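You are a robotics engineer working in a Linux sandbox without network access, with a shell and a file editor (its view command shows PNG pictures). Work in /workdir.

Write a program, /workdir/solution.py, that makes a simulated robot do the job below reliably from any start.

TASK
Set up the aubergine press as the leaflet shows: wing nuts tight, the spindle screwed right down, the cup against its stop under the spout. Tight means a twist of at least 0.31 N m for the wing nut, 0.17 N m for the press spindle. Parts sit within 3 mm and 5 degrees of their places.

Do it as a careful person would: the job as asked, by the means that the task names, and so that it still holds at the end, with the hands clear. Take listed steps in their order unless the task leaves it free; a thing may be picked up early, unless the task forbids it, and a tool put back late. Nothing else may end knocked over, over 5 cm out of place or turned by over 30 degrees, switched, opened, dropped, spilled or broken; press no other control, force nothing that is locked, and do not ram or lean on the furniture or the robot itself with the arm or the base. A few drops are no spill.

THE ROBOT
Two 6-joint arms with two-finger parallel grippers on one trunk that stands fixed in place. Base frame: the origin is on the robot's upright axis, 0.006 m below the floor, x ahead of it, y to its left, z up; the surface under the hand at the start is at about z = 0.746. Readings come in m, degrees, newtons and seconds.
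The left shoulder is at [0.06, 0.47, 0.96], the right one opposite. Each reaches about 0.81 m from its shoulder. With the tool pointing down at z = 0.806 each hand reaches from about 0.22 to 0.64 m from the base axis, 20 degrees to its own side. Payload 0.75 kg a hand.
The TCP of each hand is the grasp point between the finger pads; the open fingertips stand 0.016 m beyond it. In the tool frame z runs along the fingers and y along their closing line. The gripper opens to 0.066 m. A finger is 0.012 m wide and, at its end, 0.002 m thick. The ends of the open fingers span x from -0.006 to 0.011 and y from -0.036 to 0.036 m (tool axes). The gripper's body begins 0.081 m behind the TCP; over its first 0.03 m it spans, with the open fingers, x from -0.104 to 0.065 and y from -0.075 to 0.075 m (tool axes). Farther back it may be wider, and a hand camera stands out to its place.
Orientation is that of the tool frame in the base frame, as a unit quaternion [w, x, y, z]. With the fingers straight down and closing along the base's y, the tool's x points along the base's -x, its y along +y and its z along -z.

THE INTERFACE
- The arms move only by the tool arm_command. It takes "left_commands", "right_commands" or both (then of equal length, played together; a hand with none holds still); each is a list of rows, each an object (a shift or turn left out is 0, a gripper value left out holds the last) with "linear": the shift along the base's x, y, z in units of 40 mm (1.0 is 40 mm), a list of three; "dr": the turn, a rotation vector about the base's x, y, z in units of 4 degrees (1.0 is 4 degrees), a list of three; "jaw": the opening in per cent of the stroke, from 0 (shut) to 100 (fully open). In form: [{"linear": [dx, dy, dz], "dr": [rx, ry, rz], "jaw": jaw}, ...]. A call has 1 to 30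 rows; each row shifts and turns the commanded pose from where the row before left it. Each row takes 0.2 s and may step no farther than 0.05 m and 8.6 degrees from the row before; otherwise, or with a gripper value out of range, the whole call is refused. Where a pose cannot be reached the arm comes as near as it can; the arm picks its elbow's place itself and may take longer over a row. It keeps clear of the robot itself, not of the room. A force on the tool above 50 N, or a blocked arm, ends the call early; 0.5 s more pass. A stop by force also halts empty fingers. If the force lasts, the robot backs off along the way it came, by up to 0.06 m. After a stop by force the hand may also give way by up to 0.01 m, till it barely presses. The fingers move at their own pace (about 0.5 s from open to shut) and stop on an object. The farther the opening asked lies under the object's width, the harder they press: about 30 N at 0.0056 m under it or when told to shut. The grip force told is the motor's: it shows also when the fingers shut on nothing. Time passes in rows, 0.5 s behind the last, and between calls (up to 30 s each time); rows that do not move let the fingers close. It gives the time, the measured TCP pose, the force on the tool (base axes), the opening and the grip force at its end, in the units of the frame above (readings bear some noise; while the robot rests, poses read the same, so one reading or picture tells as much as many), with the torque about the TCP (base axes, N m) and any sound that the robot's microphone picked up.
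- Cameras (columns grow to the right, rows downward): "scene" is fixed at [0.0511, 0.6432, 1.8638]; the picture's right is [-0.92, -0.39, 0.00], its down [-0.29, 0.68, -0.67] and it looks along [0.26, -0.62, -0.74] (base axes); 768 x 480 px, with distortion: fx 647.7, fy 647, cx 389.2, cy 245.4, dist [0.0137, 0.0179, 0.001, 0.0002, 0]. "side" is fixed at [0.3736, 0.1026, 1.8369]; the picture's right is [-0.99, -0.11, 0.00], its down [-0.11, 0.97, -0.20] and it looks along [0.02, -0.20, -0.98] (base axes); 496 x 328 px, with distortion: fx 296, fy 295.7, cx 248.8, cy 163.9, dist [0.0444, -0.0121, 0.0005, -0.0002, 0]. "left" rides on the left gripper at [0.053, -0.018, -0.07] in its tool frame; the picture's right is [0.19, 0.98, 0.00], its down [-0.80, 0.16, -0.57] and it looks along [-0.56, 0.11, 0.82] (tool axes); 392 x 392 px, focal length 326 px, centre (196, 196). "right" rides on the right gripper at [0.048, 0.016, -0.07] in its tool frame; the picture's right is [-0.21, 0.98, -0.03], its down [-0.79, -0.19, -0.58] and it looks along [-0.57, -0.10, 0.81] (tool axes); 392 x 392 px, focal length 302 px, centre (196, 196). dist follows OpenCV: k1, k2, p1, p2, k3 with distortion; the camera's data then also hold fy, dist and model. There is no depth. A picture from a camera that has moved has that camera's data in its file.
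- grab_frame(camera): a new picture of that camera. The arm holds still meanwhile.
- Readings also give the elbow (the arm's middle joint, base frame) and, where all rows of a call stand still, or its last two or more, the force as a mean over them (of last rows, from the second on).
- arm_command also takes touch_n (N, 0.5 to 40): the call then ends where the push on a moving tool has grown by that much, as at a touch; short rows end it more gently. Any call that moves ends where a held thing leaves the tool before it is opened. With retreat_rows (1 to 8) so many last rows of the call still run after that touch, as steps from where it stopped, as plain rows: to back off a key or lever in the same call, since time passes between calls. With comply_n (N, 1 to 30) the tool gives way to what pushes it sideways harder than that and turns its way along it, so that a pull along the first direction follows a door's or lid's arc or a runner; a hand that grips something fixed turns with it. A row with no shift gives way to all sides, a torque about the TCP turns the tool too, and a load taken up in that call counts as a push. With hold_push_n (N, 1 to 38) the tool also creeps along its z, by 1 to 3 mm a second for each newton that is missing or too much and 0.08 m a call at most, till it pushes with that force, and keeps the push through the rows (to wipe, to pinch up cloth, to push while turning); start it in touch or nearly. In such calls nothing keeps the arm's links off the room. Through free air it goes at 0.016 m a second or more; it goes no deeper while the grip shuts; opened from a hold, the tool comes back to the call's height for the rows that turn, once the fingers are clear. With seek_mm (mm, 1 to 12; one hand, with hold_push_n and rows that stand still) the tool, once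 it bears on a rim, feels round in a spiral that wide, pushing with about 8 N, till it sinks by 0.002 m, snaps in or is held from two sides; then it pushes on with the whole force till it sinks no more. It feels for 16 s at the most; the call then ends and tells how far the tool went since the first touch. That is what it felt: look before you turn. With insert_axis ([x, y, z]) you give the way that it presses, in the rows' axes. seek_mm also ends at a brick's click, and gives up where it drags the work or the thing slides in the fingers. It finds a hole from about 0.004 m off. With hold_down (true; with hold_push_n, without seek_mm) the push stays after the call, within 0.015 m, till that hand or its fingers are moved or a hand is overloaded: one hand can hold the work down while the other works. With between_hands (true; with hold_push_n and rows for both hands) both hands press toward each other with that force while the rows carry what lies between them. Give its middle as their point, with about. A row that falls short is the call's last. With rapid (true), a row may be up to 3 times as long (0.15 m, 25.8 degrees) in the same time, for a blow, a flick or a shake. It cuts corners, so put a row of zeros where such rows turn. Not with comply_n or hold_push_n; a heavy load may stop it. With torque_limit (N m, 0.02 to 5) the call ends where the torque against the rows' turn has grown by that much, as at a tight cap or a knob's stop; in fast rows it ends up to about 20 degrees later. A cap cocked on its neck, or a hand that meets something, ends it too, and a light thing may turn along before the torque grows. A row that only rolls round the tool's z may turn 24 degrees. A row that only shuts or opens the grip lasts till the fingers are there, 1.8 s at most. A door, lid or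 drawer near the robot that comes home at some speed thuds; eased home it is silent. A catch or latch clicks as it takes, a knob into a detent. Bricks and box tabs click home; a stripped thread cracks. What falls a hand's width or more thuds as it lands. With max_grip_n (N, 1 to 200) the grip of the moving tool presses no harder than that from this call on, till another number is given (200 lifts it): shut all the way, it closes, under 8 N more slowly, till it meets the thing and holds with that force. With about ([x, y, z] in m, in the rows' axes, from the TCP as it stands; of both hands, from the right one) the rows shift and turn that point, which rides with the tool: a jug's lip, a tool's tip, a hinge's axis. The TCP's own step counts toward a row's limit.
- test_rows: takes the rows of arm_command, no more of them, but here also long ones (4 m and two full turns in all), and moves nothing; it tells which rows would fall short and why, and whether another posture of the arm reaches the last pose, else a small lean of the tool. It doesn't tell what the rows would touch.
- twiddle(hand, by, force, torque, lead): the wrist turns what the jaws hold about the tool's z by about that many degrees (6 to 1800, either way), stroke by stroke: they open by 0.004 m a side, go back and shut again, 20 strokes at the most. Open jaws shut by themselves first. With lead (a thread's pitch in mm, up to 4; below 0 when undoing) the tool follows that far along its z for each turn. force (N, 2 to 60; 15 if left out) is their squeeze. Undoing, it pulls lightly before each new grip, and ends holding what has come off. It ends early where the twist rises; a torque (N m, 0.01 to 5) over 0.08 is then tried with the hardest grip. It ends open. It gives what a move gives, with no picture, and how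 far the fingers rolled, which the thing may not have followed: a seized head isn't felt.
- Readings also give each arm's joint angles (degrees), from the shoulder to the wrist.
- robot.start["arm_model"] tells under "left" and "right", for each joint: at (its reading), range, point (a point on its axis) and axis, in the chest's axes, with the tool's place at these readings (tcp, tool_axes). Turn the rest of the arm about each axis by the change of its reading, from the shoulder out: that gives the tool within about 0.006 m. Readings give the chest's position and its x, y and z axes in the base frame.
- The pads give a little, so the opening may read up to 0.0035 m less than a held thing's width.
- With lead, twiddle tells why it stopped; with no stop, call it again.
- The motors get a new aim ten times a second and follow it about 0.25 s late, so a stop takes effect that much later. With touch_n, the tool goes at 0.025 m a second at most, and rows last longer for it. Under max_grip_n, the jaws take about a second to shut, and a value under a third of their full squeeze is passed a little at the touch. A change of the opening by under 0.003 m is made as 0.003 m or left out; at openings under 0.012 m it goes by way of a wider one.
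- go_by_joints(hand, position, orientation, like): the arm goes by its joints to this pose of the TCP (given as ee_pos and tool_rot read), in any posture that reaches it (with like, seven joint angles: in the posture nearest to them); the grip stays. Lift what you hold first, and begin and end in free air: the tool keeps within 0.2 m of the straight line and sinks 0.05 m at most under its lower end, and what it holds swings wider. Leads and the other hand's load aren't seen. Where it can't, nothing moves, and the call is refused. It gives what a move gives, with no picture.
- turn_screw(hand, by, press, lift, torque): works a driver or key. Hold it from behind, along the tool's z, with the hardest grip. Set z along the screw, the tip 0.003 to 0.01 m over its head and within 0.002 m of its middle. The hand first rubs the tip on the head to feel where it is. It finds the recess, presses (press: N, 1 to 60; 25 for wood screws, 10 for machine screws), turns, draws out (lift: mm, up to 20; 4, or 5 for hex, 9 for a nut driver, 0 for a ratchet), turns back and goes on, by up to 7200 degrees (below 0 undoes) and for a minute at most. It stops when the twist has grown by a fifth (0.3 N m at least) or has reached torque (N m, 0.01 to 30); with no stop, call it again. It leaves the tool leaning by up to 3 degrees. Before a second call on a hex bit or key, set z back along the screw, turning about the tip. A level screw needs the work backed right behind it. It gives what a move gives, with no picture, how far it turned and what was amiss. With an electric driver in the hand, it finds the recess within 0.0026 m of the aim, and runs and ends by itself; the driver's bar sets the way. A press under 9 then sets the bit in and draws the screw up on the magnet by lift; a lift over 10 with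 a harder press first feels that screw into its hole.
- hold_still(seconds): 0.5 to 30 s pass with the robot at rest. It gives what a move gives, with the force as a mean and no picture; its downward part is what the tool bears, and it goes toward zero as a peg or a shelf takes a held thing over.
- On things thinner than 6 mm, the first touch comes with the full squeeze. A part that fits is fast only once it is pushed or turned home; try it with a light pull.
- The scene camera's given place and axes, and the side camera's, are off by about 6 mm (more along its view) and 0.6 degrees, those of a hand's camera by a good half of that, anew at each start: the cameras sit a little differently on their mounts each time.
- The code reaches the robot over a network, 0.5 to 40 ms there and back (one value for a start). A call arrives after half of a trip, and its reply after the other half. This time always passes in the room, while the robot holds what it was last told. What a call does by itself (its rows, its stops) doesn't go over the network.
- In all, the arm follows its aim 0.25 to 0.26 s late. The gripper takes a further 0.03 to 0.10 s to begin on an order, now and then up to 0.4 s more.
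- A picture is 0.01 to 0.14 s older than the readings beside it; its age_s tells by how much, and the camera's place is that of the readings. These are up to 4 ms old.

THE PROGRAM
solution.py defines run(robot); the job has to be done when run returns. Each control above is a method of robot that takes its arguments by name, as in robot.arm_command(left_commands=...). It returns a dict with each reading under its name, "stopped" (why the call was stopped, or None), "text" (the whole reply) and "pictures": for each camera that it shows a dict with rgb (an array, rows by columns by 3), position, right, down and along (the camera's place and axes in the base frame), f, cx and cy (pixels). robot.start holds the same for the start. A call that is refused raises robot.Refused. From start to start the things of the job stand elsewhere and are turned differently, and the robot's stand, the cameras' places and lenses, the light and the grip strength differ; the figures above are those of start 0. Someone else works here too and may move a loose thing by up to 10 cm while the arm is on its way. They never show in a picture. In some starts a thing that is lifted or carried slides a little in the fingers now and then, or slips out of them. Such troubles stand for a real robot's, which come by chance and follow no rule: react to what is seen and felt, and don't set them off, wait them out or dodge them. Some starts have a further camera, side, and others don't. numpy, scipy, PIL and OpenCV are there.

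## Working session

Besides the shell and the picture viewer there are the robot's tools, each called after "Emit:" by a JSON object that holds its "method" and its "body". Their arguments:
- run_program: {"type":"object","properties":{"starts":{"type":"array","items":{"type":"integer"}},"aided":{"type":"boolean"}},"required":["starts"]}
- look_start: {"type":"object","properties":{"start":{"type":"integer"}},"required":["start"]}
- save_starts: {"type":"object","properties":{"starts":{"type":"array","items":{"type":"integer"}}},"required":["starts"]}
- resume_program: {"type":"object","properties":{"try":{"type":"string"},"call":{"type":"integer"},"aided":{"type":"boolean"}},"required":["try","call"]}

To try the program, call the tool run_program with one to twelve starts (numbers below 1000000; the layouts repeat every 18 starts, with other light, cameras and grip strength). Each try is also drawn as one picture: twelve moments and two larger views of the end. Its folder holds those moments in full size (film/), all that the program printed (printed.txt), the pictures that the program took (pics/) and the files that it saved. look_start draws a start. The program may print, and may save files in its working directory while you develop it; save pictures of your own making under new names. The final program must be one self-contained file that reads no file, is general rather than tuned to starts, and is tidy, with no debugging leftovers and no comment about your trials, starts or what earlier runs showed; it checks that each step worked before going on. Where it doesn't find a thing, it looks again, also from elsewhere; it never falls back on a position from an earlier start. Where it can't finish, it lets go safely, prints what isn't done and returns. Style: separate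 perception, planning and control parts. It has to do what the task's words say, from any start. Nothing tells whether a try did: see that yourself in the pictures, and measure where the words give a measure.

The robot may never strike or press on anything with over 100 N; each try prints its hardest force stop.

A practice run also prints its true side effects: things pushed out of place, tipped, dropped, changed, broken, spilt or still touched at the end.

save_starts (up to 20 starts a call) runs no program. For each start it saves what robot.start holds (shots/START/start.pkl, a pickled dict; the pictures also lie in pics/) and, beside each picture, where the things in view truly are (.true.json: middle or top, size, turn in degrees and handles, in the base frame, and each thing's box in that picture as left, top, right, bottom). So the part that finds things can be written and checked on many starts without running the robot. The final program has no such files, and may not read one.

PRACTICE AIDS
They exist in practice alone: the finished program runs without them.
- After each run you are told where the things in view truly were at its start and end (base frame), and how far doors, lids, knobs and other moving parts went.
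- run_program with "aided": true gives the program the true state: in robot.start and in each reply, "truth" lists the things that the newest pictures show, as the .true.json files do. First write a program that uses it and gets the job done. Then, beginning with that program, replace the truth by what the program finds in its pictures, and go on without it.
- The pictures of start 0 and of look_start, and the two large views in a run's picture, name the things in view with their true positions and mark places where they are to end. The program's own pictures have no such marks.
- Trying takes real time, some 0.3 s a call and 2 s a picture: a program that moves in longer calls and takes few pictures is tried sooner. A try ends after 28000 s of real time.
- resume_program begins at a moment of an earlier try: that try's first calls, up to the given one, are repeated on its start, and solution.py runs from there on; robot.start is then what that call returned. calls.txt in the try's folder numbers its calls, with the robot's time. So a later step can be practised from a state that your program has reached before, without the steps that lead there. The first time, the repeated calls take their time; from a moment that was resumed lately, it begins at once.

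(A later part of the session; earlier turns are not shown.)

Emit:
{"method": "run_program", "body": {"starts": [1,2,3,5,8,9,10,12], "aided": true}}

```text
start 1: the program ran to its end; ended at 1204 s after 577 calls; force stops 0; side effects: none; picture: runs/035_start1/film.png
truly, at the start (base frame, m): press basket middle [0.434, 0.27, 0.787], turned -88.0 degrees; wooden plunger middle [0.599, 0.257, 0.771], turned -132.0 degrees; spacer tube middle [0.595, -0.256, 0.854], turned -71.0 degrees; spacer tube middle [0.608, -0.285, 0.854], turned -45.0 degrees; crossbar middle [0.411, -0.335, 0.758], turned -99.0 degrees; drip cup middle [0.698, 0.388, 0.768], turned -85.0 degrees; wing nut middle [0.534, 0.389, 0.76], turned -93.0 degrees; wing nut middle [0.414, 0.369, 0.76], turned -86.0 degrees; press spindle middle [0.558, -0.359, 0.799], turned -144.0 degrees
truly, at the end (base frame, m): press basket middle [0.434, 0.27, 0.787], turned -88.0 degrees; wooden plunger middle [0.599, 0.257, 0.771], turned -132.0 degrees; spacer tube middle [0.549, 0.109, 0.838], turned 29.0 degrees; spacer tube middle [0.554, -0.062, 0.838], turned 43.0 degrees; crossbar middle [0.551, 0.023, 0.921], turned -88.0 degrees; drip cup middle [0.698, 0.388, 0.768], turned -85.0 degrees; wing nut middle [0.534, 0.389, 0.76], turned -93.0 degrees; wing nut middle [0.414, 0.369, 0.76], turned -86.0 degrees; press spindle middle [0.551, 0.023, 0.963], turned -84.0 degrees
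first tube ok
second tube ok
crossbar ok
spindle ok
DONE

start 2: the program ran to its end; ended at 2106 s after 1052 calls; force stops 10, the hardest at 50 N; side effects: press spacer was dropped, not set down; press screw was dropped, not set down; picture: runs/035_start2/film.png
truly, at the start (base frame, m): press basket middle [0.447, 0.251, 0.782], turned -106.0 degrees; wooden plunger middle [0.553, 0.268, 0.765], turned -73.0 degrees; spacer tube middle [0.591, -0.214, 0.853], turned 52.0 degrees; spacer tube middle [0.579, -0.283, 0.853], turned -96.0 degrees; crossbar middle [0.357, -0.278, 0.751], turned -111.0 degrees; drip cup middle [0.67, 0.247, 0.762], turned -57.0 degrees; wing nut middle [0.428, 0.354, 0.753], turned -96.0 degrees; wing nut middle [0.528, 0.385, 0.753], turned -51.0 degrees; press spindle middle [0.569, -0.331, 0.795], turned -172.0 degrees
truly, at the end (base frame, m): press basket middle [0.447, 0.251, 0.782], turned -106.0 degrees; wooden plunger middle [0.553, 0.268, 0.765], turned -73.0 degrees; spacer tube middle [0.581, -0.074, 0.837], turned -112.0 degrees; spacer tube middle [0.575, 0.109, 0.837], turned -5.0 degrees; crossbar middle [0.654, 0.055, 0.843], turned 32.0 degrees; drip cup middle [0.67, 0.247, 0.762], turned -57.0 degrees; wing nut middle [0.428, 0.354, 0.753], turned -96.0 degrees; wing nut middle [0.528, 0.385, 0.753], turned -51.0 degrees; press spindle middle [0.635, 0.08, 0.81], turned -92.0 degrees
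first tube ok
second tube ok
crossbar ok
FAILED 1052 Trouble('the spindle is not to be found') assemble>assemble>in_place>find

start 3: the program did not end by itself; ended at 828 s after 419 calls; force stops 0; side effects: none; picture: runs/035_start3/film.png
truly, at the start (base frame, m): press basket middle [0.425, 0.126, 0.773], turned -99.0 degrees; wooden plunger middle [0.556, 0.109, 0.756], turned -90.0 degrees; spacer tube middle [0.541, -0.276, 0.844], turned 108.0 degrees; spacer tube middle [0.549, -0.353, 0.844], turned 123.0 degrees; crossbar middle [0.331, -0.251, 0.742], turned -83.0 degrees; drip cup middle [0.682, 0.294, 0.753], turned -100.0 degrees; wing nut middle [0.59, 0.233, 0.744], turned -103.0 degrees; wing nut middle [0.476, 0.308, 0.744], turned -123.0 degrees; press spindle middle [0.558, -0.405, 0.786], turned 75.0 degrees
truly, at the end (base frame, m): press basket middle [0.425, 0.126, 0.773], turned -99.0 degrees; wooden plunger middle [0.556, 0.109, 0.756], turned -90.0 degrees; spacer tube middle [0.544, -0.17, 0.828], turned 80.0 degrees; spacer tube middle [0.567, 0.01, 0.828], turned 36.0 degrees; crossbar middle [0.555, -0.08, 0.915], turned -97.0 degrees; drip cup middle [0.682, 0.294, 0.753], turned -100.0 degrees; wing nut middle [0.59, 0.233, 0.744], turned -103.0 degrees; wing nut middle [0.476, 0.308, 0.744], turned -123.0 degrees; press spindle middle [0.996, -0.139, 0.749], turned 171.0 degrees
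first tube ok
second tube ok
crossbar ok

start 5: the program ran to its end; ended at 1946 s after 996 calls; force stops 0; side effects: none; picture: runs/035_start5/film.png
truly, at the start (base frame, m): press basket middle [0.474, 0.186, 0.787], turned -65.0 degrees; wooden plunger middle [0.655, 0.185, 0.77], turned -62.0 degrees; spacer tube middle [0.572, -0.28, 0.858], turned -155.0 degrees; spacer tube middle [0.544, -0.331, 0.858], turned 28.0 degrees; crossbar middle [0.336, -0.294, 0.756], turned -81.0 degrees; drip cup middle [0.71, 0.32, 0.767], turned -113.0 degrees; wing nut middle [0.601, 0.371, 0.758], turned -87.0 degrees; wing nut middle [0.527, 0.32, 0.758], turned -106.0 degrees; press spindle middle [0.541, -0.409, 0.8], turned -80.0 degrees; peg block middle [0.561, -0.352, 0.774], turned -110.0 degrees
truly, at the end (base frame, m): press basket middle [0.474, 0.186, 0.787], turned -65.0 degrees; wooden plunger middle [0.655, 0.185, 0.77], turned -62.0 degrees; spacer tube middle [0.544, -0.126, 0.842], turned -137.0 degrees; spacer tube middle [0.558, 0.056, 0.842], turned 4.0 degrees; crossbar middle [0.527, -0.028, 0.913], turned -110.0 degrees; drip cup middle [0.71, 0.32, 0.767], turned -113.0 degrees; wing nut middle [0.601, 0.371, 0.758], turned -87.0 degrees; wing nut middle [0.527, 0.32, 0.758], turned -106.0 degrees; press spindle middle [0.484, -0.473, 0.763], turned -58.0 degrees
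first tube ok
second tube ok
crossbar ok
FAILED 996 Trouble('the spindle does not go into its seat') assemble>assemble>bring>insert

start 8: the program ran to its end; ended at 1345 s after 618 calls; force stops 0; side effects: none; picture: runs/035_start8/film.png
truly, at the start (base frame, m): press basket middle [0.461, 0.164, 0.779], turned -69.0 degrees; wooden plunger middle [0.628, 0.173, 0.763], turned -83.0 degrees; spacer tube middle [0.559, -0.321, 0.845], turned -63.0 degrees; spacer tube middle [0.624, -0.355, 0.845], turned -111.0 degrees; crossbar middle [0.336, -0.257, 0.75], turned -110.0 degrees; drip cup middle [0.671, 0.266, 0.76], turned -71.0 degrees; wing nut middle [0.476, 0.356, 0.752], turned -48.0 degrees; wing nut middle [0.495, 0.259, 0.752], turned -108.0 degrees; press spindle middle [0.646, -0.431, 0.791], turned 159.0 degrees
truly, at the end (base frame, m): press basket middle [0.461, 0.164, 0.779], turned -69.0 degrees; wooden plunger middle [0.628, 0.173, 0.763], turned -83.0 degrees; spacer tube middle [0.558, 0.017, 0.83], turned 17.0 degrees; spacer tube middle [0.542, -0.153, 0.83], turned 107.0 degrees; crossbar middle [0.55, -0.069, 0.912], turned -95.0 degrees; drip cup middle [0.671, 0.266, 0.76], turned -71.0 degrees; wing nut middle [0.476, 0.356, 0.752], turned -48.0 degrees; wing nut middle [0.495, 0.259, 0.752], turned -108.0 degrees; press spindle middle [0.66, -0.111, 0.756], turned 168.0 degrees
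first tube ok
second tube ok
crossbar ok
FAILED 618 Trouble('the spindle is not to be found') assemble>assemble>find

start 9: the program ran to its end; ended at 1290 s after 636 calls; force stops 0; side effects: press spacer was dropped, not set down; press screw was dropped, not set down; press spacer was dropped, not set down; picture: runs/035_start9/film.png
truly, at the start (base frame, m): press basket middle [0.527, 0.127, 0.785], turned -65.0 degrees; wooden plunger middle [0.66, 0.046, 0.769], turned -95.0 degrees; spacer tube middle [0.576, -0.331, 0.854], turned 102.0 degrees; spacer tube middle [0.571, -0.363, 0.854], turned -37.0 degrees; crossbar middle [0.374, -0.39, 0.755], turned -80.0 degrees; drip cup middle [0.703, 0.176, 0.766], turned -60.0 degrees; wing nut middle [0.452, 0.176, 0.757], turned -51.0 degrees; wing nut middle [0.427, 0.131, 0.757], turned -135.0 degrees; press spindle middle [0.526, -0.45, 0.798], turned 128.0 degrees
truly, at the end (base frame, m): press basket middle [0.527, 0.127, 0.785], turned -65.0 degrees; wooden plunger middle [0.66, 0.046, 0.769], turned -95.0 degrees; spacer tube middle [0.56, -0.038, 0.838], turned 68.0 degrees; spacer tube middle [0.526, -0.211, 0.838], turned 66.0 degrees; crossbar middle [0.543, -0.124, 0.923], turned 79.0 degrees; drip cup middle [0.703, 0.176, 0.766], turned -60.0 degrees; wing nut middle [0.452, 0.176, 0.757], turned -51.0 degrees; wing nut middle [0.427, 0.131, 0.757], turned -135.0 degrees; press spindle middle [0.529, -0.449, 0.798], turned 125.0 degrees; peg block middle [0.556, -0.4, 0.773], turned -121.0 degrees
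first tube ok
second tube ok
crossbar ok
FAILED 636 Trouble('the spindle could not be brought to its place') assemble

start 10: the program ran to its end; ended at 1597 s after 732 calls; force stops 0; side effects: none; picture: runs/035_start10/film.png
truly, at the start (base frame, m): press basket middle [0.449, 0.197, 0.775], turned -118.0 degrees; wooden plunger middle [0.621, 0.241, 0.759], turned -88.0 degrees; spacer tube middle [0.552, -0.235, 0.841], turned 58.0 degrees; spacer tube middle [0.577, -0.254, 0.841], turned -81.0 degrees; crossbar middle [0.442, -0.301, 0.746], turned -97.0 degrees; drip cup middle [0.715, 0.271, 0.756], turned -59.0 degrees; wing nut middle [0.428, 0.324, 0.748], turned -102.0 degrees; wing nut middle [0.643, 0.345, 0.748], turned -124.0 degrees; press spindle middle [0.613, -0.331, 0.787], turned 9.0 degrees
truly, at the end (base frame, m): press basket middle [0.449, 0.197, 0.775], turned -118.0 degrees; wooden plunger middle [0.621, 0.241, 0.759], turned -88.0 degrees; spacer tube middle [0.581, 0.08, 0.826], turned 41.0 degrees; spacer tube middle [0.576, -0.089, 0.826], turned -60.0 degrees; crossbar middle [0.578, -0.004, 0.908], turned -92.0 degrees; drip cup middle [0.715, 0.271, 0.756], turned -59.0 degrees; wing nut middle [0.428, 0.324, 0.748], turned -102.0 degrees; wing nut middle [0.643, 0.345, 0.748], turned -124.0 degrees; press spindle middle [0.694, -0.082, 0.753], turned 40.0 degrees
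first tube ok
second tube ok
crossbar ok
FAILED 732 Trouble('the spindle is not to be found') assemble>assemble>find

start 12: the program ran to its end; ended at 2150 s after 1136 calls; force stops 0; side effects: none; picture: runs/035_start12/film.png
truly, at the start (base frame, m): press basket middle [0.491, 0.196, 0.778], turned -65.0 degrees; wooden plunger middle [0.702, 0.18, 0.762], turned -96.0 degrees; spacer tube middle [0.571, -0.245, 0.843], turned -167.0 degrees; spacer tube middle [0.576, -0.282, 0.843], turned 90.0 degrees; crossbar middle [0.382, -0.374, 0.749], turned -109.0 degrees; drip cup middle [0.576, 0.215, 0.76], turned -67.0 degrees; wing nut middle [0.497, 0.328, 0.752], turned -96.0 degrees; wing nut middle [0.636, 0.302, 0.752], turned -158.0 degrees; press spindle middle [0.615, -0.358, 0.79], turned 150.0 degrees; peg block middle [0.601, -0.305, 0.766], turned -75.0 degrees
truly, at the end (base frame, m): press basket middle [0.491, 0.196, 0.778], turned -65.0 degrees; wooden plunger middle [0.702, 0.18, 0.762], turned -96.0 degrees; spacer tube middle [0.553, -0.142, 0.828], turned -143.0 degrees; spacer tube middle [0.575, 0.022, 0.828], turned 7.0 degrees; crossbar middle [0.542, -0.416, 0.758], turned -46.0 degrees; drip cup middle [0.576, 0.215, 0.76], turned -67.0 degrees; wing nut middle [0.497, 0.328, 0.752], turned -96.0 degrees; wing nut middle [0.636, 0.302, 0.752], turned -158.0 degrees; press spindle middle [0.512, -0.445, 0.763], turned -51.0 degrees
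first tube ok
second tube ok
crossbar ok
FAILED 1136 Trouble('the spindle does not go into its seat') assemble>assemble>bring>insert
```

```bash
cd /workdir; ls runs/035_start3; tail -5 runs/035_start3/say.txt | cut -c1-200; tail -3 runs/035_start3/calls.txt; cat runs/035_start3/printed.txt; dmesg 2>/dev/null | tail -5; cat /sys/fs/cgroup/memory.events /sys/fs/cgroup/memory.peak 2>/dev/null; cat ov.sh lg.sh
```

```text
calls.txt
film
film.png
pics
printed.txt
say.txt
solution.py
[364]   fit#260 spindle  [358, 360, 362, 363, 364] q0.38 n159 d [-0.3   4.62 -0.05] [ 0.    0.   -3.86]
[364]   fit#261 spindle  [358, 360, 362, 363, 364] q0.25 n250 d [-1.01  1.45  0.36] [0.  0.  7.4]
[364]   fit#262 spindle  [358, 360, 362, 363, 364] q0.28 n237 d [ 1.24 -0.52  0.07] [ 0.    0.   -1.95]
[364]   fit#263 spindle  [358, 360, 362, 363, 364] q0.35 n241 d [-1.53 -5.23  0.38] [-0.    0.    1.14]
[419] dropped? [442.85 -94.93 739.44] tilt 107 q0.58 n459 before 0.57
417 820.3 s grab_frame
418 826.8 s arm_command
419 827.5 s arm_command
first tube ok
second tube ok
crossbar ok
#!/bin/bash
# overview of runs
for d in runs/$1*; do echo "#### $d"; grep "=====\|MISHAP\|STOPPED\|SOUND\|REACH\|blocked at\|REFUSED" $d/say.txt | sed 's/experiment>work>assemble>//; s/; the commanded pose is now the measured one//; s/(the readings are from after the stop)//; s/stopped in row [0-9]* //; s/the force on the tool passed its limit at//; s/>persist><lambda>//; s/>travel>follow//; s/===== //; s/ clock//; s/  */ /g' | awk '{k=$0; sub(/^\[[0-9]+\] /,"",k); if(k==p){n++}else{if(p!="")printf("%s%s | ",f,(n>1?" x" n:"")); p=k; f=$0; n=1}} END{print f}' | cut -c1-${2:-1500}; done
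#!/bin/bash
# lg.sh RUN FROMPATTERN [TOPATTERN]
sed -n "/$2/,/${3:-real time}/p" runs/$1/say.txt | grep "^\[" | sed 's/experiment>work>assemble>//; s/; the commanded pose is now the measured one//; s/(the readings are from after the stop)//; s/stopped in //; s/  */ /g'
```

```bash
cd /workdir && for s in 1 2 5; do echo "#### $s"; grep -v -E "fit#|SOUND" runs/035_start$s/say.txt | grep -v "^ " | cut -c1-170; done
```

```text
#### 1
[58] deal [2.38 2.5 ]
[58] ===== first tube clock 112
[58] LEG first tube right 0.44 relay lean 50 cant 0 ((0, 0, 140), 0)
[71] opening 16.7 for 18.7
[72] load 0.0 [0.596, -0.257, 0.896] yaw -71.0 tilt 0 z [0.822, 0.97]
[93] left 0.6 [0.288, 0.042, 0.823] yaw 9.0 tilt 0 z [0.749, 0.897]
[98] LEG first tube left 0.21  lean 50 cant 0 ((0, 0, 140), 0)
[112] opening 17.1 for 18.7
[113] load 1.1 [0.29, 0.043, 0.866] yaw 8.0 tilt 0 z [0.792, 0.94]
[146] left -0.7 [0.549, 0.109, 0.838] yaw 29.0 tilt 0 z [0.764, 0.912]
[156] CHECK first tube [ 1.31 -0.64 -0.5 ] tilt 0.1 [0.549, 0.109, 0.838] yaw 29.0 tilt 0 z [0.764, 0.912]
[156] ===== second tube clock 331
[156] LEG second tube right 0.22  lean 50 cant 0 ((0, 0, 140), 0)
[169] opening 17.9 for 18.7
[170] load 0.0 [0.608, -0.285, 0.898] yaw -45.0 tilt 0 z [0.824, 0.972]
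[172] DROPPED second tube row 13
[173] MISHAP the right arm was stopped: the held thing left the tool
[189] LEG second tube right 0.23  lean 50 cant 0 ((0, 0, 140), 0)
[200] opening 17.5 for 18.7
[201] load 0.0 [0.596, -0.188, 0.868] yaw -15.0 tilt 0 z [0.794, 0.942]
[229] left 0.7 [0.554, -0.062, 0.838] yaw 43.0 tilt 0 z [0.764, 0.912]
[239] CHECK second tube [-0.34 -0.18  0.35] tilt 0.1 [0.554, -0.062, 0.838] yaw 43.0 tilt 0 z [0.764, 0.912]
[239] ===== crossbar clock 493
[239] LEG crossbar right 0.15 relay lean 20 cant 0 ((0, 0, 9), 0)
[254] opening 31.9 for 31.9
[255] load 1.6 [0.41, -0.335, 0.79] yaw -98.0 tilt 0 z [0.781, 0.799]
[277] left 0.0 [0.307, 0.042, 0.758] yaw -120.0 tilt 0 z [0.749, 0.766]
[282] LEG crossbar left 1.19  lean 49 cant 0 ((-14, 0, 9), 0)
[299] LEG crossbar left 1.13  lean 49 cant 0 ((-14, 0, 9), 0)
[312] opening 31.9 for 31.9
[314] load 1.9 [0.31, -0.05, 0.791] yaw -120.0 tilt 0 z [0.782, 0.8]
[341] left 1.3 [0.552, 0.023, 0.921] yaw -88.0 tilt 1 z [0.912, 0.93]
[351] CHECK crossbar [ 1.   -0.41 -0.02] tilt 0.1 [0.552, 0.023, 0.921] yaw -88.0 tilt 0 z [0.912, 0.93]
[351] ===== spindle clock 704
[351] LEG spindle right 1.15  lean 53 cant 0 ((0, 0, 87), 30)
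[369] opening 44.8 for 46.8
[370] load 0.0 [0.559, -0.358, 0.849] yaw -144.0 tilt 1 z [0.804, 0.895]
[372] DROPPED spindle row 7
[373] MISHAP the right arm was stopped: the held thing left the tool
[443] dropped? [411.86 267.7  786.43] tilt 8 q0.53 n212 before 0.53
[443] dropped? [ 493.55 -404.15  763.21] tilt 77 q0.71 n515 before 0.15
[443] dropped? [ 493.47 -404.12  763.19] tilt 77 q0.71 n520 before 0.15
[443] dropped? [806.64  39.81 797.48] tilt 116 q0.54 n1044 before 0.54
[443] dropped? [ 493.4  -404.11  763.19] tilt 77 q0.71 n517 before 0.15
[443] LEG spindle right 2.14  lean 50 cant 0 ((0, 0, 31), 30)
[456] opening 20.5 for 10.9
[523] dropped? [411.63 260.87 778.78] tilt 2 q0.57 n209 before 0.56
[523] dropped? [410.67 267.31 776.91] tilt 6 q0.53 n186 before 0.53
[523] dropped? [ 493.65 -402.33  763.46] tilt 77 q0.71 n520 before 0.15
[523] dropped? [806.52  39.99 797.72] tilt 116 q0.55 n1046 before 0.54
[523] dropped? [ 494.02 -402.23  764.16] tilt 75 q0.76 n514 before 0.14
[523] LEG spindle right 2.85  lean 50 cant 0 ((0, 0, 31), 20)
[535] opening 9.5 for 10.9
[536] load 0.1 [0.488, -0.4, 0.815] yaw 84.0 tilt 76 z [0.782, 0.848]
[561] left -9.8 [0.553, 0.024, 0.964] yaw -51.0 tilt 2 z [0.918, 1.01]
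[562] righted from 1.0 to 0.5 [0.553, 0.023, 0.964] yaw -51.0 tilt 1 z [0.918, 1.009]
[564] engage -40 risen 4.9 [0.552, 0.024, 0.968] yaw -90.0 tilt 1 z [0.923, 1.014] 0.0095
[575] CHECK spindle [ -1.03  -0.98 -10.64] tilt 0.4 [0.551, 0.023, 0.963] yaw -84.0 tilt 0 z [0.918, 1.008]
[577] clock 1204
[577] real time 1315 s, cpu 201 s
#### 2
[60] deal [2.51 2.5 ]
[60] ===== first tube clock 117
[60] LEG first tube right 0.31 relay lean 50 cant 0 ((0, 0, 140), 0)
[72] opening 17.9 for 19.9
[73] load 0.0 [0.577, -0.283, 0.897] yaw -96.0 tilt 0 z [0.818, 0.975]
[75] DROPPED first tube row 8
[76] MISHAP the right arm was stopped: the held thing left the tool
[91] LEG first tube right 0.33 relay lean 50 cant 0 ((0, 0, 140), 0)
[103] opening 18.0 for 19.9
[104] load 0.7 [0.519, -0.19, 0.864] yaw -86.0 tilt 0 z [0.785, 0.943]
[124] left 0.6 [0.291, 0.04, 0.821] yaw -56.0 tilt 0 z [0.742, 0.899]
[129] LEG first tube left 0.23  lean 50 cant 0 ((0, 0, 140), 0)
[144] opening 18.0 for 19.9
[145] load 0.7 [0.291, 0.041, 0.865] yaw -56.0 tilt 0 z [0.786, 0.944]
[175] left 0.8 [0.576, 0.108, 0.837] yaw -33.0 tilt 0 z [0.758, 0.915]
[185] CHECK first tube [ 0.93 -1.16 -0.44] tilt 0.1 [0.576, 0.108, 0.837] yaw -33.0 tilt 0 z [0.758, 0.915]
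[185] ===== second tube clock 383
[185] LEG second tube right 0.45  lean 60 cant 0 ((0, 0, 140), 0)
[198] opening 18.9 for 19.9
[199] load 0.6 [0.591, -0.215, 0.895] yaw 52.0 tilt 0 z [0.816, 0.974]
[201] DROPPED second tube row 10
[202] MISHAP the right arm was stopped: the held thing left the tool
[273] dropped? [ 355.44 -263.3   834.27] tilt 11 q0.55 n254 before 0.38
[273] dropped? [ 419.88 -170.3   751.18] tilt 90 q0.72 n794 before 0.12
[273] dropped? [ 419.92 -170.28  751.12] tilt 90 q0.72 n794 before 0.12
[273] dropped? [ 362.25 -241.31  747.13] tilt 92 q0.59 n312 before 0.47
[273] dropped? [ 419.88 -170.31  751.17] tilt 90 q0.72 n794 before 0.12
[273] dropped? [ 419.92 -170.3   751.13] tilt 90 q0.72 n794 before 0.12
[273] dropped? [444.07  49.05 748.86] tilt 89 q0.77 n355 before 0.80
[273] dropped? [ 572.57 -245.95  746.7 ] tilt 89 q0.79 n276 before 0.78
[273] dropped? [ 419.91 -170.29  751.14] tilt 90 q0.72 n794 before 0.12
[273] dropped? [ 419.9  -170.3   751.16] tilt 90 q0.72 n794 before 0.12
[273] dropped? [ 419.88 -170.3   751.18] tilt 90 q0.72 n794 before 0.12
[273] dropped? [446.31 -23.28 750.24] tilt 92 q0.74 n535 before 0.76
[273] LEG second tube right 0.22  lean 60 cant 0 ((0, 0, 135), 30)
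[289] opening 18.0 for 19.9
[290] load 0.6 [0.421, -0.17, 0.796] yaw -109.0 tilt 90 z [0.782, 0.809]
[321] left -0.2 [0.582, -0.073, 0.837] yaw -175.0 tilt 0 z [0.758, 0.915]
[331] CHECK second tube [ 0.95  0.34 -0.2 ] tilt 0.1 [0.582, -0.073, 0.837] yaw -175.0 tilt 0 z [0.758, 0.915]
[331] ===== crossbar clock 694
[331] LEG crossbar right 0.72 relay lean 10 cant 0 ((0, 0, 9), 0)
[343] opening 34.2 for 33.8
[344] load 1.7 [0.357, -0.279, 0.784] yaw -111.0 tilt 0 z [0.775, 0.793]
[364] left 0.4 [0.311, -0.059, 0.751] yaw -120.0 tilt 0 z [0.742, 0.76]
[369] LEG crossbar left 2.71  lean 49 cant 4 ((-28, 0, 9), 0)
[384] opening 33.8 for 33.8
[386] load 1.8 [0.31, -0.057, 0.784] yaw -120.0 tilt 1 z [0.774, 0.794]
[413] left 0.4 [0.578, 0.018, 0.925] yaw -88.0 tilt 4 z [0.915, 0.935]
[423] CHECK crossbar [ 0.32  0.16 -0.02] tilt 0.3 [0.578, 0.017, 0.924] yaw -88.0 tilt 0 z [0.915, 0.934]
[423] ===== spindle clock 865
[423] LEG spindle right 1.22  lean 60 cant 0 ((0, 0, 87), 30)
[439] opening 48.5 for 49.7
[440] load 1.7 [0.57, -0.331, 0.842] yaw -172.0 tilt 1 z [0.793, 0.89]
[442] DROPPED spindle row 7
[443] MISHAP the right arm was stopped: the held thing left the tool
[514] dropped? [ 450.5  -300.67  757.83] tilt 76 q0.71 n586 before 0.15
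[514] dropped? [ 450.71 -300.61  757.85] tilt 76 q0.75 n583 before 0.16
[514] dropped? [ 450.71 -300.58  757.5 ] tilt 76 q0.72 n589 before 0.15
[514] LEG spindle right 2.51  lean 50 cant 0 ((0, 0, 31), 20)
[530] opening 10.7 for 11.5
[531] load 1.4 [0.449, -0.3, 0.806] yaw -105.0 tilt 76 z [0.758, 0.853]
[553] left -10.2 [0.58, 0.019, 0.971] yaw 66.0 tilt 1 z [0.922, 1.02]
[554] righted from 1.2 to 0.2 [0.579, 0.019, 0.97] yaw 66.0 tilt 0 z [0.922, 1.018]
[556] engage -30 risen 11.0 [0.579, 0.018, 0.981] yaw 35.0 tilt 0 z [0.933, 1.029] 0.0107
[560] STOPPED stopped in row 12 (right hand): the force on the tool passed its limit at 50 N (the readings are from after the stop); the commanded pose is now the measure
[562] STOPPED stopped in row 6 (right hand): the force on the tool passed its limit at 50 N (the readings are from after the stop); the commanded pose is now the measured
[564] STOPPED stopped in row 7 (right hand): the force on the tool passed its limit at 50 N (the readings are from after the stop); the commanded pose is now the measured
[565] MISHAP the right arm was stopped: stopped in row 7 (right hand): the force on the tool passed its limit at 50 N (the readings are from after the stop); the commande
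[567] STOPPED stopped in row 6 (right hand): the force on the tool passed its limit at 50 N (the readings are from after the stop); the commanded pose is now the measured
[569] STOPPED stopped in row 5 (right hand): the force on the tool passed its limit at 50 N (the readings are from after the stop); the commanded pose is now the measured
[589] binds [2.64 1.03 6.85]
[592] binds [4.68 2.19 6.55]
[595] binds [4.37 1.67 6.45]
[598] binds [3.34 1.3  6.54]
[601] binds [3.61 1.74 6.36]
[604] binds [5.28 1.75 6.24]
[607] binds [4.5  2.96 6.45]
[610] binds [2.32 0.54 6.44]
[613] binds [2.68 0.45 6.16]
[616] binds [3.43 1.83 6.44]
[623] left 8.5 [0.453, -0.299, 0.765] yaw -97.0 tilt 84 z [0.724, 0.805]
[644] binds [2.74 0.85 6.76]
[647] binds [3.3  1.51 6.67]
[650] binds [2.74 1.18 6.67]
[653] binds [3.17 1.66 6.67]
[656] binds [3.77 2.1  6.56]
[659] binds [3.68 2.17 6.58]
[662] binds [4.66 1.81 6.55]
[665] binds [3.88 1.67 6.48]
[668] binds [3.84 1.76 6.56]
[671] binds [5.16 1.94 6.46]
[678] left 8.3 [0.453, -0.301, 0.765] yaw -98.0 tilt 84 z [0.725, 0.805]
[698] binds [2.22 1.17 6.85]
[701] binds [2.33 1.12 6.87]
[704] binds [4.15 1.01 6.54]
[707] binds [2.25 1.   6.37]
[710] binds [3.24 1.45 6.15]
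[713] binds [3.65 2.06 6.26]
[716] binds [2.4  0.58 5.95]
[719] binds [1.83 1.26 5.99]
[723] binds [3.36 1.7  5.48]
[729] left 8.9 [0.452, -0.301, 0.765] yaw -97.0 tilt 84 z [0.725, 0.805]
[753] left 8.7 [0.452, -0.301, 0.765] yaw -97.0 tilt 84 z [0.725, 0.805]
[772] LEG spindle right 2.53  lean 50 cant 0 ((0, 0, 31), 20)
[787] opening 10.7 for 11.5
[789] load 3.1 [0.453, -0.302, 0.814] yaw -95.0 tilt 84 z [0.773, 0.854]
[810] left -12.7 [0.579, 0.019, 0.968] yaw 64.0 tilt 2 z [0.92, 1.017]
[811] righted from 1.6 to 1.1 [0.578, 0.018, 0.95] yaw 63.0 tilt 1 z [0.901, 0.998]
[813] engage -20 risen 8.5 [0.579, 0.019, 0.965] yaw 44.0 tilt 1 z [0.917, 1.014] 0.0107
[817] STOPPED stopped in row 7 (right hand): the force on the tool passed its limit at 50 N (the readings are from after the stop); the commanded pose is now the measured
[819] STOPPED stopped in row 6 (right hand): the force on the tool passed its limit at 50 N (the readings are from after the stop); the commanded pose is now the measured
[821] STOPPED stopped in row 6 (right hand): the force on the tool passed its limit at 50 N (the readings are from after the stop); the commanded pose is now the measured
[822] MISHAP the right arm was stopped: stopped in row 6 (right hand): the force on the tool passed its limit at 50 N (the readings are from after the stop); the commande
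[824] STOPPED stopped in row 5 (right hand): the force on the tool passed its limit at 50 N (the readings are from after the stop); the commanded pose is now the measured
[826] STOPPED stopped in row 6 (right hand): the force on the tool passed its limit at 50 N (the readings are from after the stop); the commanded pose is now the measured
[854] left 0.8 [0.456, -0.301, 0.764] yaw -94.0 tilt 84 z [0.724, 0.805]
[859] LEG spindle right 2.58  lean 50 cant 0 ((0, 0, 31), 20)
[872] opening 10.7 for 11.5
[873] load 2.4 [0.454, -0.302, 0.809] yaw -92.0 tilt 84 z [0.767, 0.85]
[893] left -13.3 [0.579, 0.017, 0.968] yaw 67.0 tilt 2 z [0.918, 1.017]
[894] righted from 1.6 to 1.2 [0.578, 0.016, 0.952] yaw 67.0 tilt 2 z [0.903, 1.001]
[896] engage -20 risen 4.5 [0.579, 0.016, 0.968] yaw 46.0 tilt 2 z [0.919, 1.017] 0.0107
[977] dropped? [418.7  247.49 774.32] tilt 4 q0.54 n256 before 0.52
[977] MISHAP the spindle is not to be found
[1051] dropped? [417.73 246.75 773.65] tilt 5 q0.54 n253 before 0.51
[1051] MISHAP the spindle is not to be found
[1052] clock 2076
[1052] Traceback (most recent call last):
<run_path>.Trouble: the spindle is not to be found

[1052] real time 2180 s, cpu 334 s
#### 5
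[59] deal [1.27 1.31]
[59] ===== first tube clock 115
[59] LEG first tube right 1.14  lean 78 cant 0 ((0, 0, 140), 0)
[71] opening 17.9 for 19.9
[72] load 1.3 [0.545, -0.331, 0.901] yaw 28.0 tilt 0 z [0.822, 0.979]
[106] left 0.6 [0.558, 0.056, 0.842] yaw 4.0 tilt 0 z [0.763, 0.92]
[116] CHECK first tube [0.85 0.91 0.07] tilt 0.2 [0.558, 0.056, 0.842] yaw 4.0 tilt 0 z [0.763, 0.92]
[116] ===== second tube clock 248
[116] LEG second tube right 0.14  lean 50 cant 0 ((0, 0, 140), 0)
[130] opening 18.1 for 19.9
[131] load 0.6 [0.572, -0.28, 0.902] yaw -155.0 tilt 0 z [0.823, 0.981]
[133] DROPPED second tube row 8
[134] MISHAP the right arm was stopped: the held thing left the tool
[149] LEG second tube right 0.17  lean 50 cant 0 ((0, 0, 140), 0)
[161] opening 17.9 for 19.9
[162] load 0.6 [0.512, -0.164, 0.869] yaw -133.0 tilt 0 z [0.79, 0.947]
[196] left 0.6 [0.545, -0.125, 0.842] yaw -137.0 tilt 0 z [0.763, 0.92]
[206] CHECK second tube [-0.05  0.11 -0.08] tilt 0.1 [0.544, -0.126, 0.842] yaw -137.0 tilt 0 z [0.763, 0.92]
[206] ===== crossbar clock 403
[206] LEG crossbar right 1.23  lean 49 cant 0 ((-14, 0, 9), 0)
[222] LEG crossbar right 1.22  lean 49 cant 0 ((-14, 0, 9), 0)
[235] opening 34.2 for 33.8
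[236] load 3.7 [0.4, -0.336, 0.786] yaw -80.0 tilt 0 z [0.776, 0.795]
[264] left -0.0 [0.552, -0.035, 0.93] yaw -94.0 tilt 0 z [0.92, 0.939]
[274] CHECK crossbar [ 0.75  0.23 -0.11] tilt 0.1 [0.552, -0.035, 0.929] yaw -94.0 tilt 0 z [0.92, 0.939]
[274] ===== spindle clock 533
[274] LEG spindle right 0.69  lean 53 cant 0 ((0, 0, 87), 30)
[287] opening 48.2 for 49.8
[288] load 0.6 [0.54, -0.409, 0.849] yaw -80.0 tilt 0 z [0.8, 0.897]
[290] DROPPED spindle row 10
[291] MISHAP the right arm was stopped: the held thing left the tool
[362] dropped? [794.5    2.51 794.9 ] tilt 13 q0.67 n245 before 0.67
[362] dropped? [ 488.32 -478.92  765.66] tilt 78 q0.70 n473 before 0.22
[362] dropped? [ 487.72 -477.59  773.54] tilt 79 q0.66 n456 before 0.24
[362] dropped? [442.37 -52.34 757.5 ] tilt 111 q0.54 n435 before 0.53
[362] dropped? [826.68 157.35 792.81] tilt 117 q0.56 n709 before 0.55
[362] dropped? [ 488.18 -478.73  766.37] tilt 78 q0.70 n462 before 0.22
[362] LEG spindle right 0.82  lean 50 cant 0 ((0, 0, 31), 20)
[376] opening 10.6 for 11.5
[377] load 0.9 [0.481, -0.482, 0.812] yaw -50.0 tilt 76 z [0.776, 0.847]
[404] left -8.7 [0.554, -0.035, 0.977] yaw 125.0 tilt 3 z [0.927, 1.027]
[405] righted from 2.0 to 0.6 [0.553, -0.035, 0.977] yaw 126.0 tilt 1 z [0.928, 1.025]
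[407] engage -35 risen 5.9 [0.552, -0.034, 0.983] yaw 91.0 tilt 2 z [0.934, 1.032] 0.0106
[424] left 14.1 [0.552, -0.033, 0.999] yaw 123.0 tilt 0 z [0.951, 1.047]
[441] left 13.9 [0.553, -0.033, 0.999] yaw 120.0 tilt 0 z [0.951, 1.047]
[456] left 13.4 [0.553, -0.033, 0.999] yaw 117.0 tilt 0 z [0.951, 1.047]
[458] MISHAP the spindle does not go into its seat
[486] left 0.6 [0.484, -0.48, 0.765] yaw -52.0 tilt 74 z [0.722, 0.807]
[491] LEG spindle right 0.88  lean 50 cant 0 ((0, 0, 31), 20)
[504] opening 18.5 for 11.5
[572] dropped? [ 486.55 -477.77  763.47] tilt 77 q0.66 n426 before 0.23
[572] dropped? [ 486.16 -476.48  767.31] tilt 79 q0.66 n437 before 0.22
[572] dropped? [443.64 -53.1  752.66] tilt 110 q0.52 n375 before 0.53
[572] dropped? [831.76 159.41 788.15] tilt 116 q0.57 n606 before 0.56
[572] dropped? [ 486.5  -477.53  764.15] tilt 77 q0.66 n424 before 0.23
[572] LEG spindle right 1.12  lean 50 cant 0 ((0, 0, 31), 20)
[585] opening 10.6 for 11.5
[586] load 0.7 [0.478, -0.479, 0.812] yaw -55.0 tilt 76 z [0.776, 0.847]
[602] left 13.4 [0.552, -0.033, 0.999] yaw 134.0 tilt 1 z [0.95, 1.047]
[617] left 13.6 [0.552, -0.033, 0.999] yaw 132.0 tilt 1 z [0.95, 1.048]
[636] left 13.5 [0.552, -0.033, 0.999] yaw 131.0 tilt 1 z [0.95, 1.047]
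[652] left 13.8 [0.552, -0.033, 0.999] yaw 131.0 tilt 1 z [0.95, 1.048]
[654] MISHAP the spindle does not go into its seat
[683] left -0.5 [0.482, -0.478, 0.763] yaw -53.0 tilt 76 z [0.728, 0.799]
[688] LEG spindle right 1.17  lean 50 cant 0 ((0, 0, 31), 20)
[702] opening 10.6 for 11.5
[703] load 1.0 [0.479, -0.479, 0.812] yaw -52.0 tilt 77 z [0.776, 0.848]
[721] left -15.7 [0.553, -0.033, 0.97] yaw 136.0 tilt 2 z [0.921, 1.019]
[722] righted from 2.1 to 0.1 [0.551, -0.034, 0.97] yaw 136.0 tilt 0 z [0.921, 1.018]
[724] engage -40 risen 10.1 [0.552, -0.034, 0.976] yaw 96.0 tilt 0 z [0.928, 1.024] 0.0106
[748] left -11.3 [0.553, -0.033, 0.974] yaw 136.0 tilt 2 z [0.925, 1.023]
[749] righted from 1.6 to 0.0 [0.552, -0.035, 0.975] yaw 136.0 tilt 0 z [0.927, 1.023]
[751] engage -40 risen 14.1 [0.552, -0.035, 0.985] yaw 96.0 tilt 0 z [0.937, 1.034] 0.0106
[773] left -12.1 [0.553, -0.033, 0.974] yaw 137.0 tilt 2 z [0.925, 1.022]
[774] righted from 2.1 to 0.2 [0.552, -0.034, 0.975] yaw 137.0 tilt 1 z [0.926, 1.023]
[776] engage -40 risen 11.9 [0.552, -0.034, 0.982] yaw 97.0 tilt 0 z [0.934, 1.03] 0.0106
[798] left -12.6 [0.553, -0.034, 0.973] yaw 136.0 tilt 2 z [0.924, 1.022]
[799] righted from 2.2 to 0.2 [0.552, -0.036, 0.974] yaw 136.0 tilt 0 z [0.926, 1.023]
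[801] engage -40 risen 12.3 [0.551, -0.036, 0.981] yaw 96.0 tilt 0 z [0.933, 1.029] 0.0106
[804] MISHAP the spindle does not go into its seat
[834] left -0.7 [0.486, -0.477, 0.764] yaw -52.0 tilt 76 z [0.727, 0.8]
[839] LEG spindle right 1.18  lean 60 cant 0 ((0, 0, 31), 30)
[852] opening 10.7 for 11.5
[853] load 1.1 [0.486, -0.477, 0.812] yaw -52.0 tilt 76 z [0.777, 0.847]
[876] left -12.7 [0.554, -0.032, 0.973] yaw 112.0 tilt 2 z [0.924, 1.022]
[877] righted from 1.8 to 0.1 [0.552, -0.034, 0.972] yaw 112.0 tilt 1 z [0.923, 1.02]
[879] engage -35 risen 10.4 [0.553, -0.034, 0.98] yaw 77.0 tilt 0 z [0.932, 1.028] 0.0107
[904] left -12.0 [0.553, -0.034, 0.974] yaw 108.0 tilt 2 z [0.925, 1.022]
[905] righted from 1.5 to 0.4 [0.552, -0.034, 0.975] yaw 108.0 tilt 0 z [0.927, 1.023]
[907] engage -30 risen 10.3 [0.552, -0.035, 0.98] yaw 78.0 tilt 1 z [0.932, 1.028] 0.0107
[929] left -11.1 [0.554, -0.034, 0.974] yaw 106.0 tilt 2 z [0.925, 1.023]
[930] righted from 1.7 to 0.3 [0.552, -0.034, 0.974] yaw 106.0 tilt 0 z [0.926, 1.022]
[932] engage -30 risen 11.2 [0.553, -0.034, 0.983] yaw 76.0 tilt 0 z [0.935, 1.031] 0.0107
[955] left -12.4 [0.553, -0.034, 0.973] yaw 100.0 tilt 2 z [0.923, 1.022]
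[956] righted from 1.8 to 0.2 [0.552, -0.035, 0.974] yaw 100.0 tilt 0 z [0.925, 1.022]
[958] engage -25 risen 10.5 [0.552, -0.034, 0.981] yaw 75.0 tilt 1 z [0.932, 1.03] 0.0107
[961] MISHAP the spindle does not go into its seat
[989] left 0.1 [0.488, -0.476, 0.765] yaw -56.0 tilt 74 z [0.721, 0.808]
[996] clock 1946
[996] Traceback (most recent call last):
<run_path>.Trouble: the spindle does not go into its seat

[996] real time 2014 s, cpu 212 s
```

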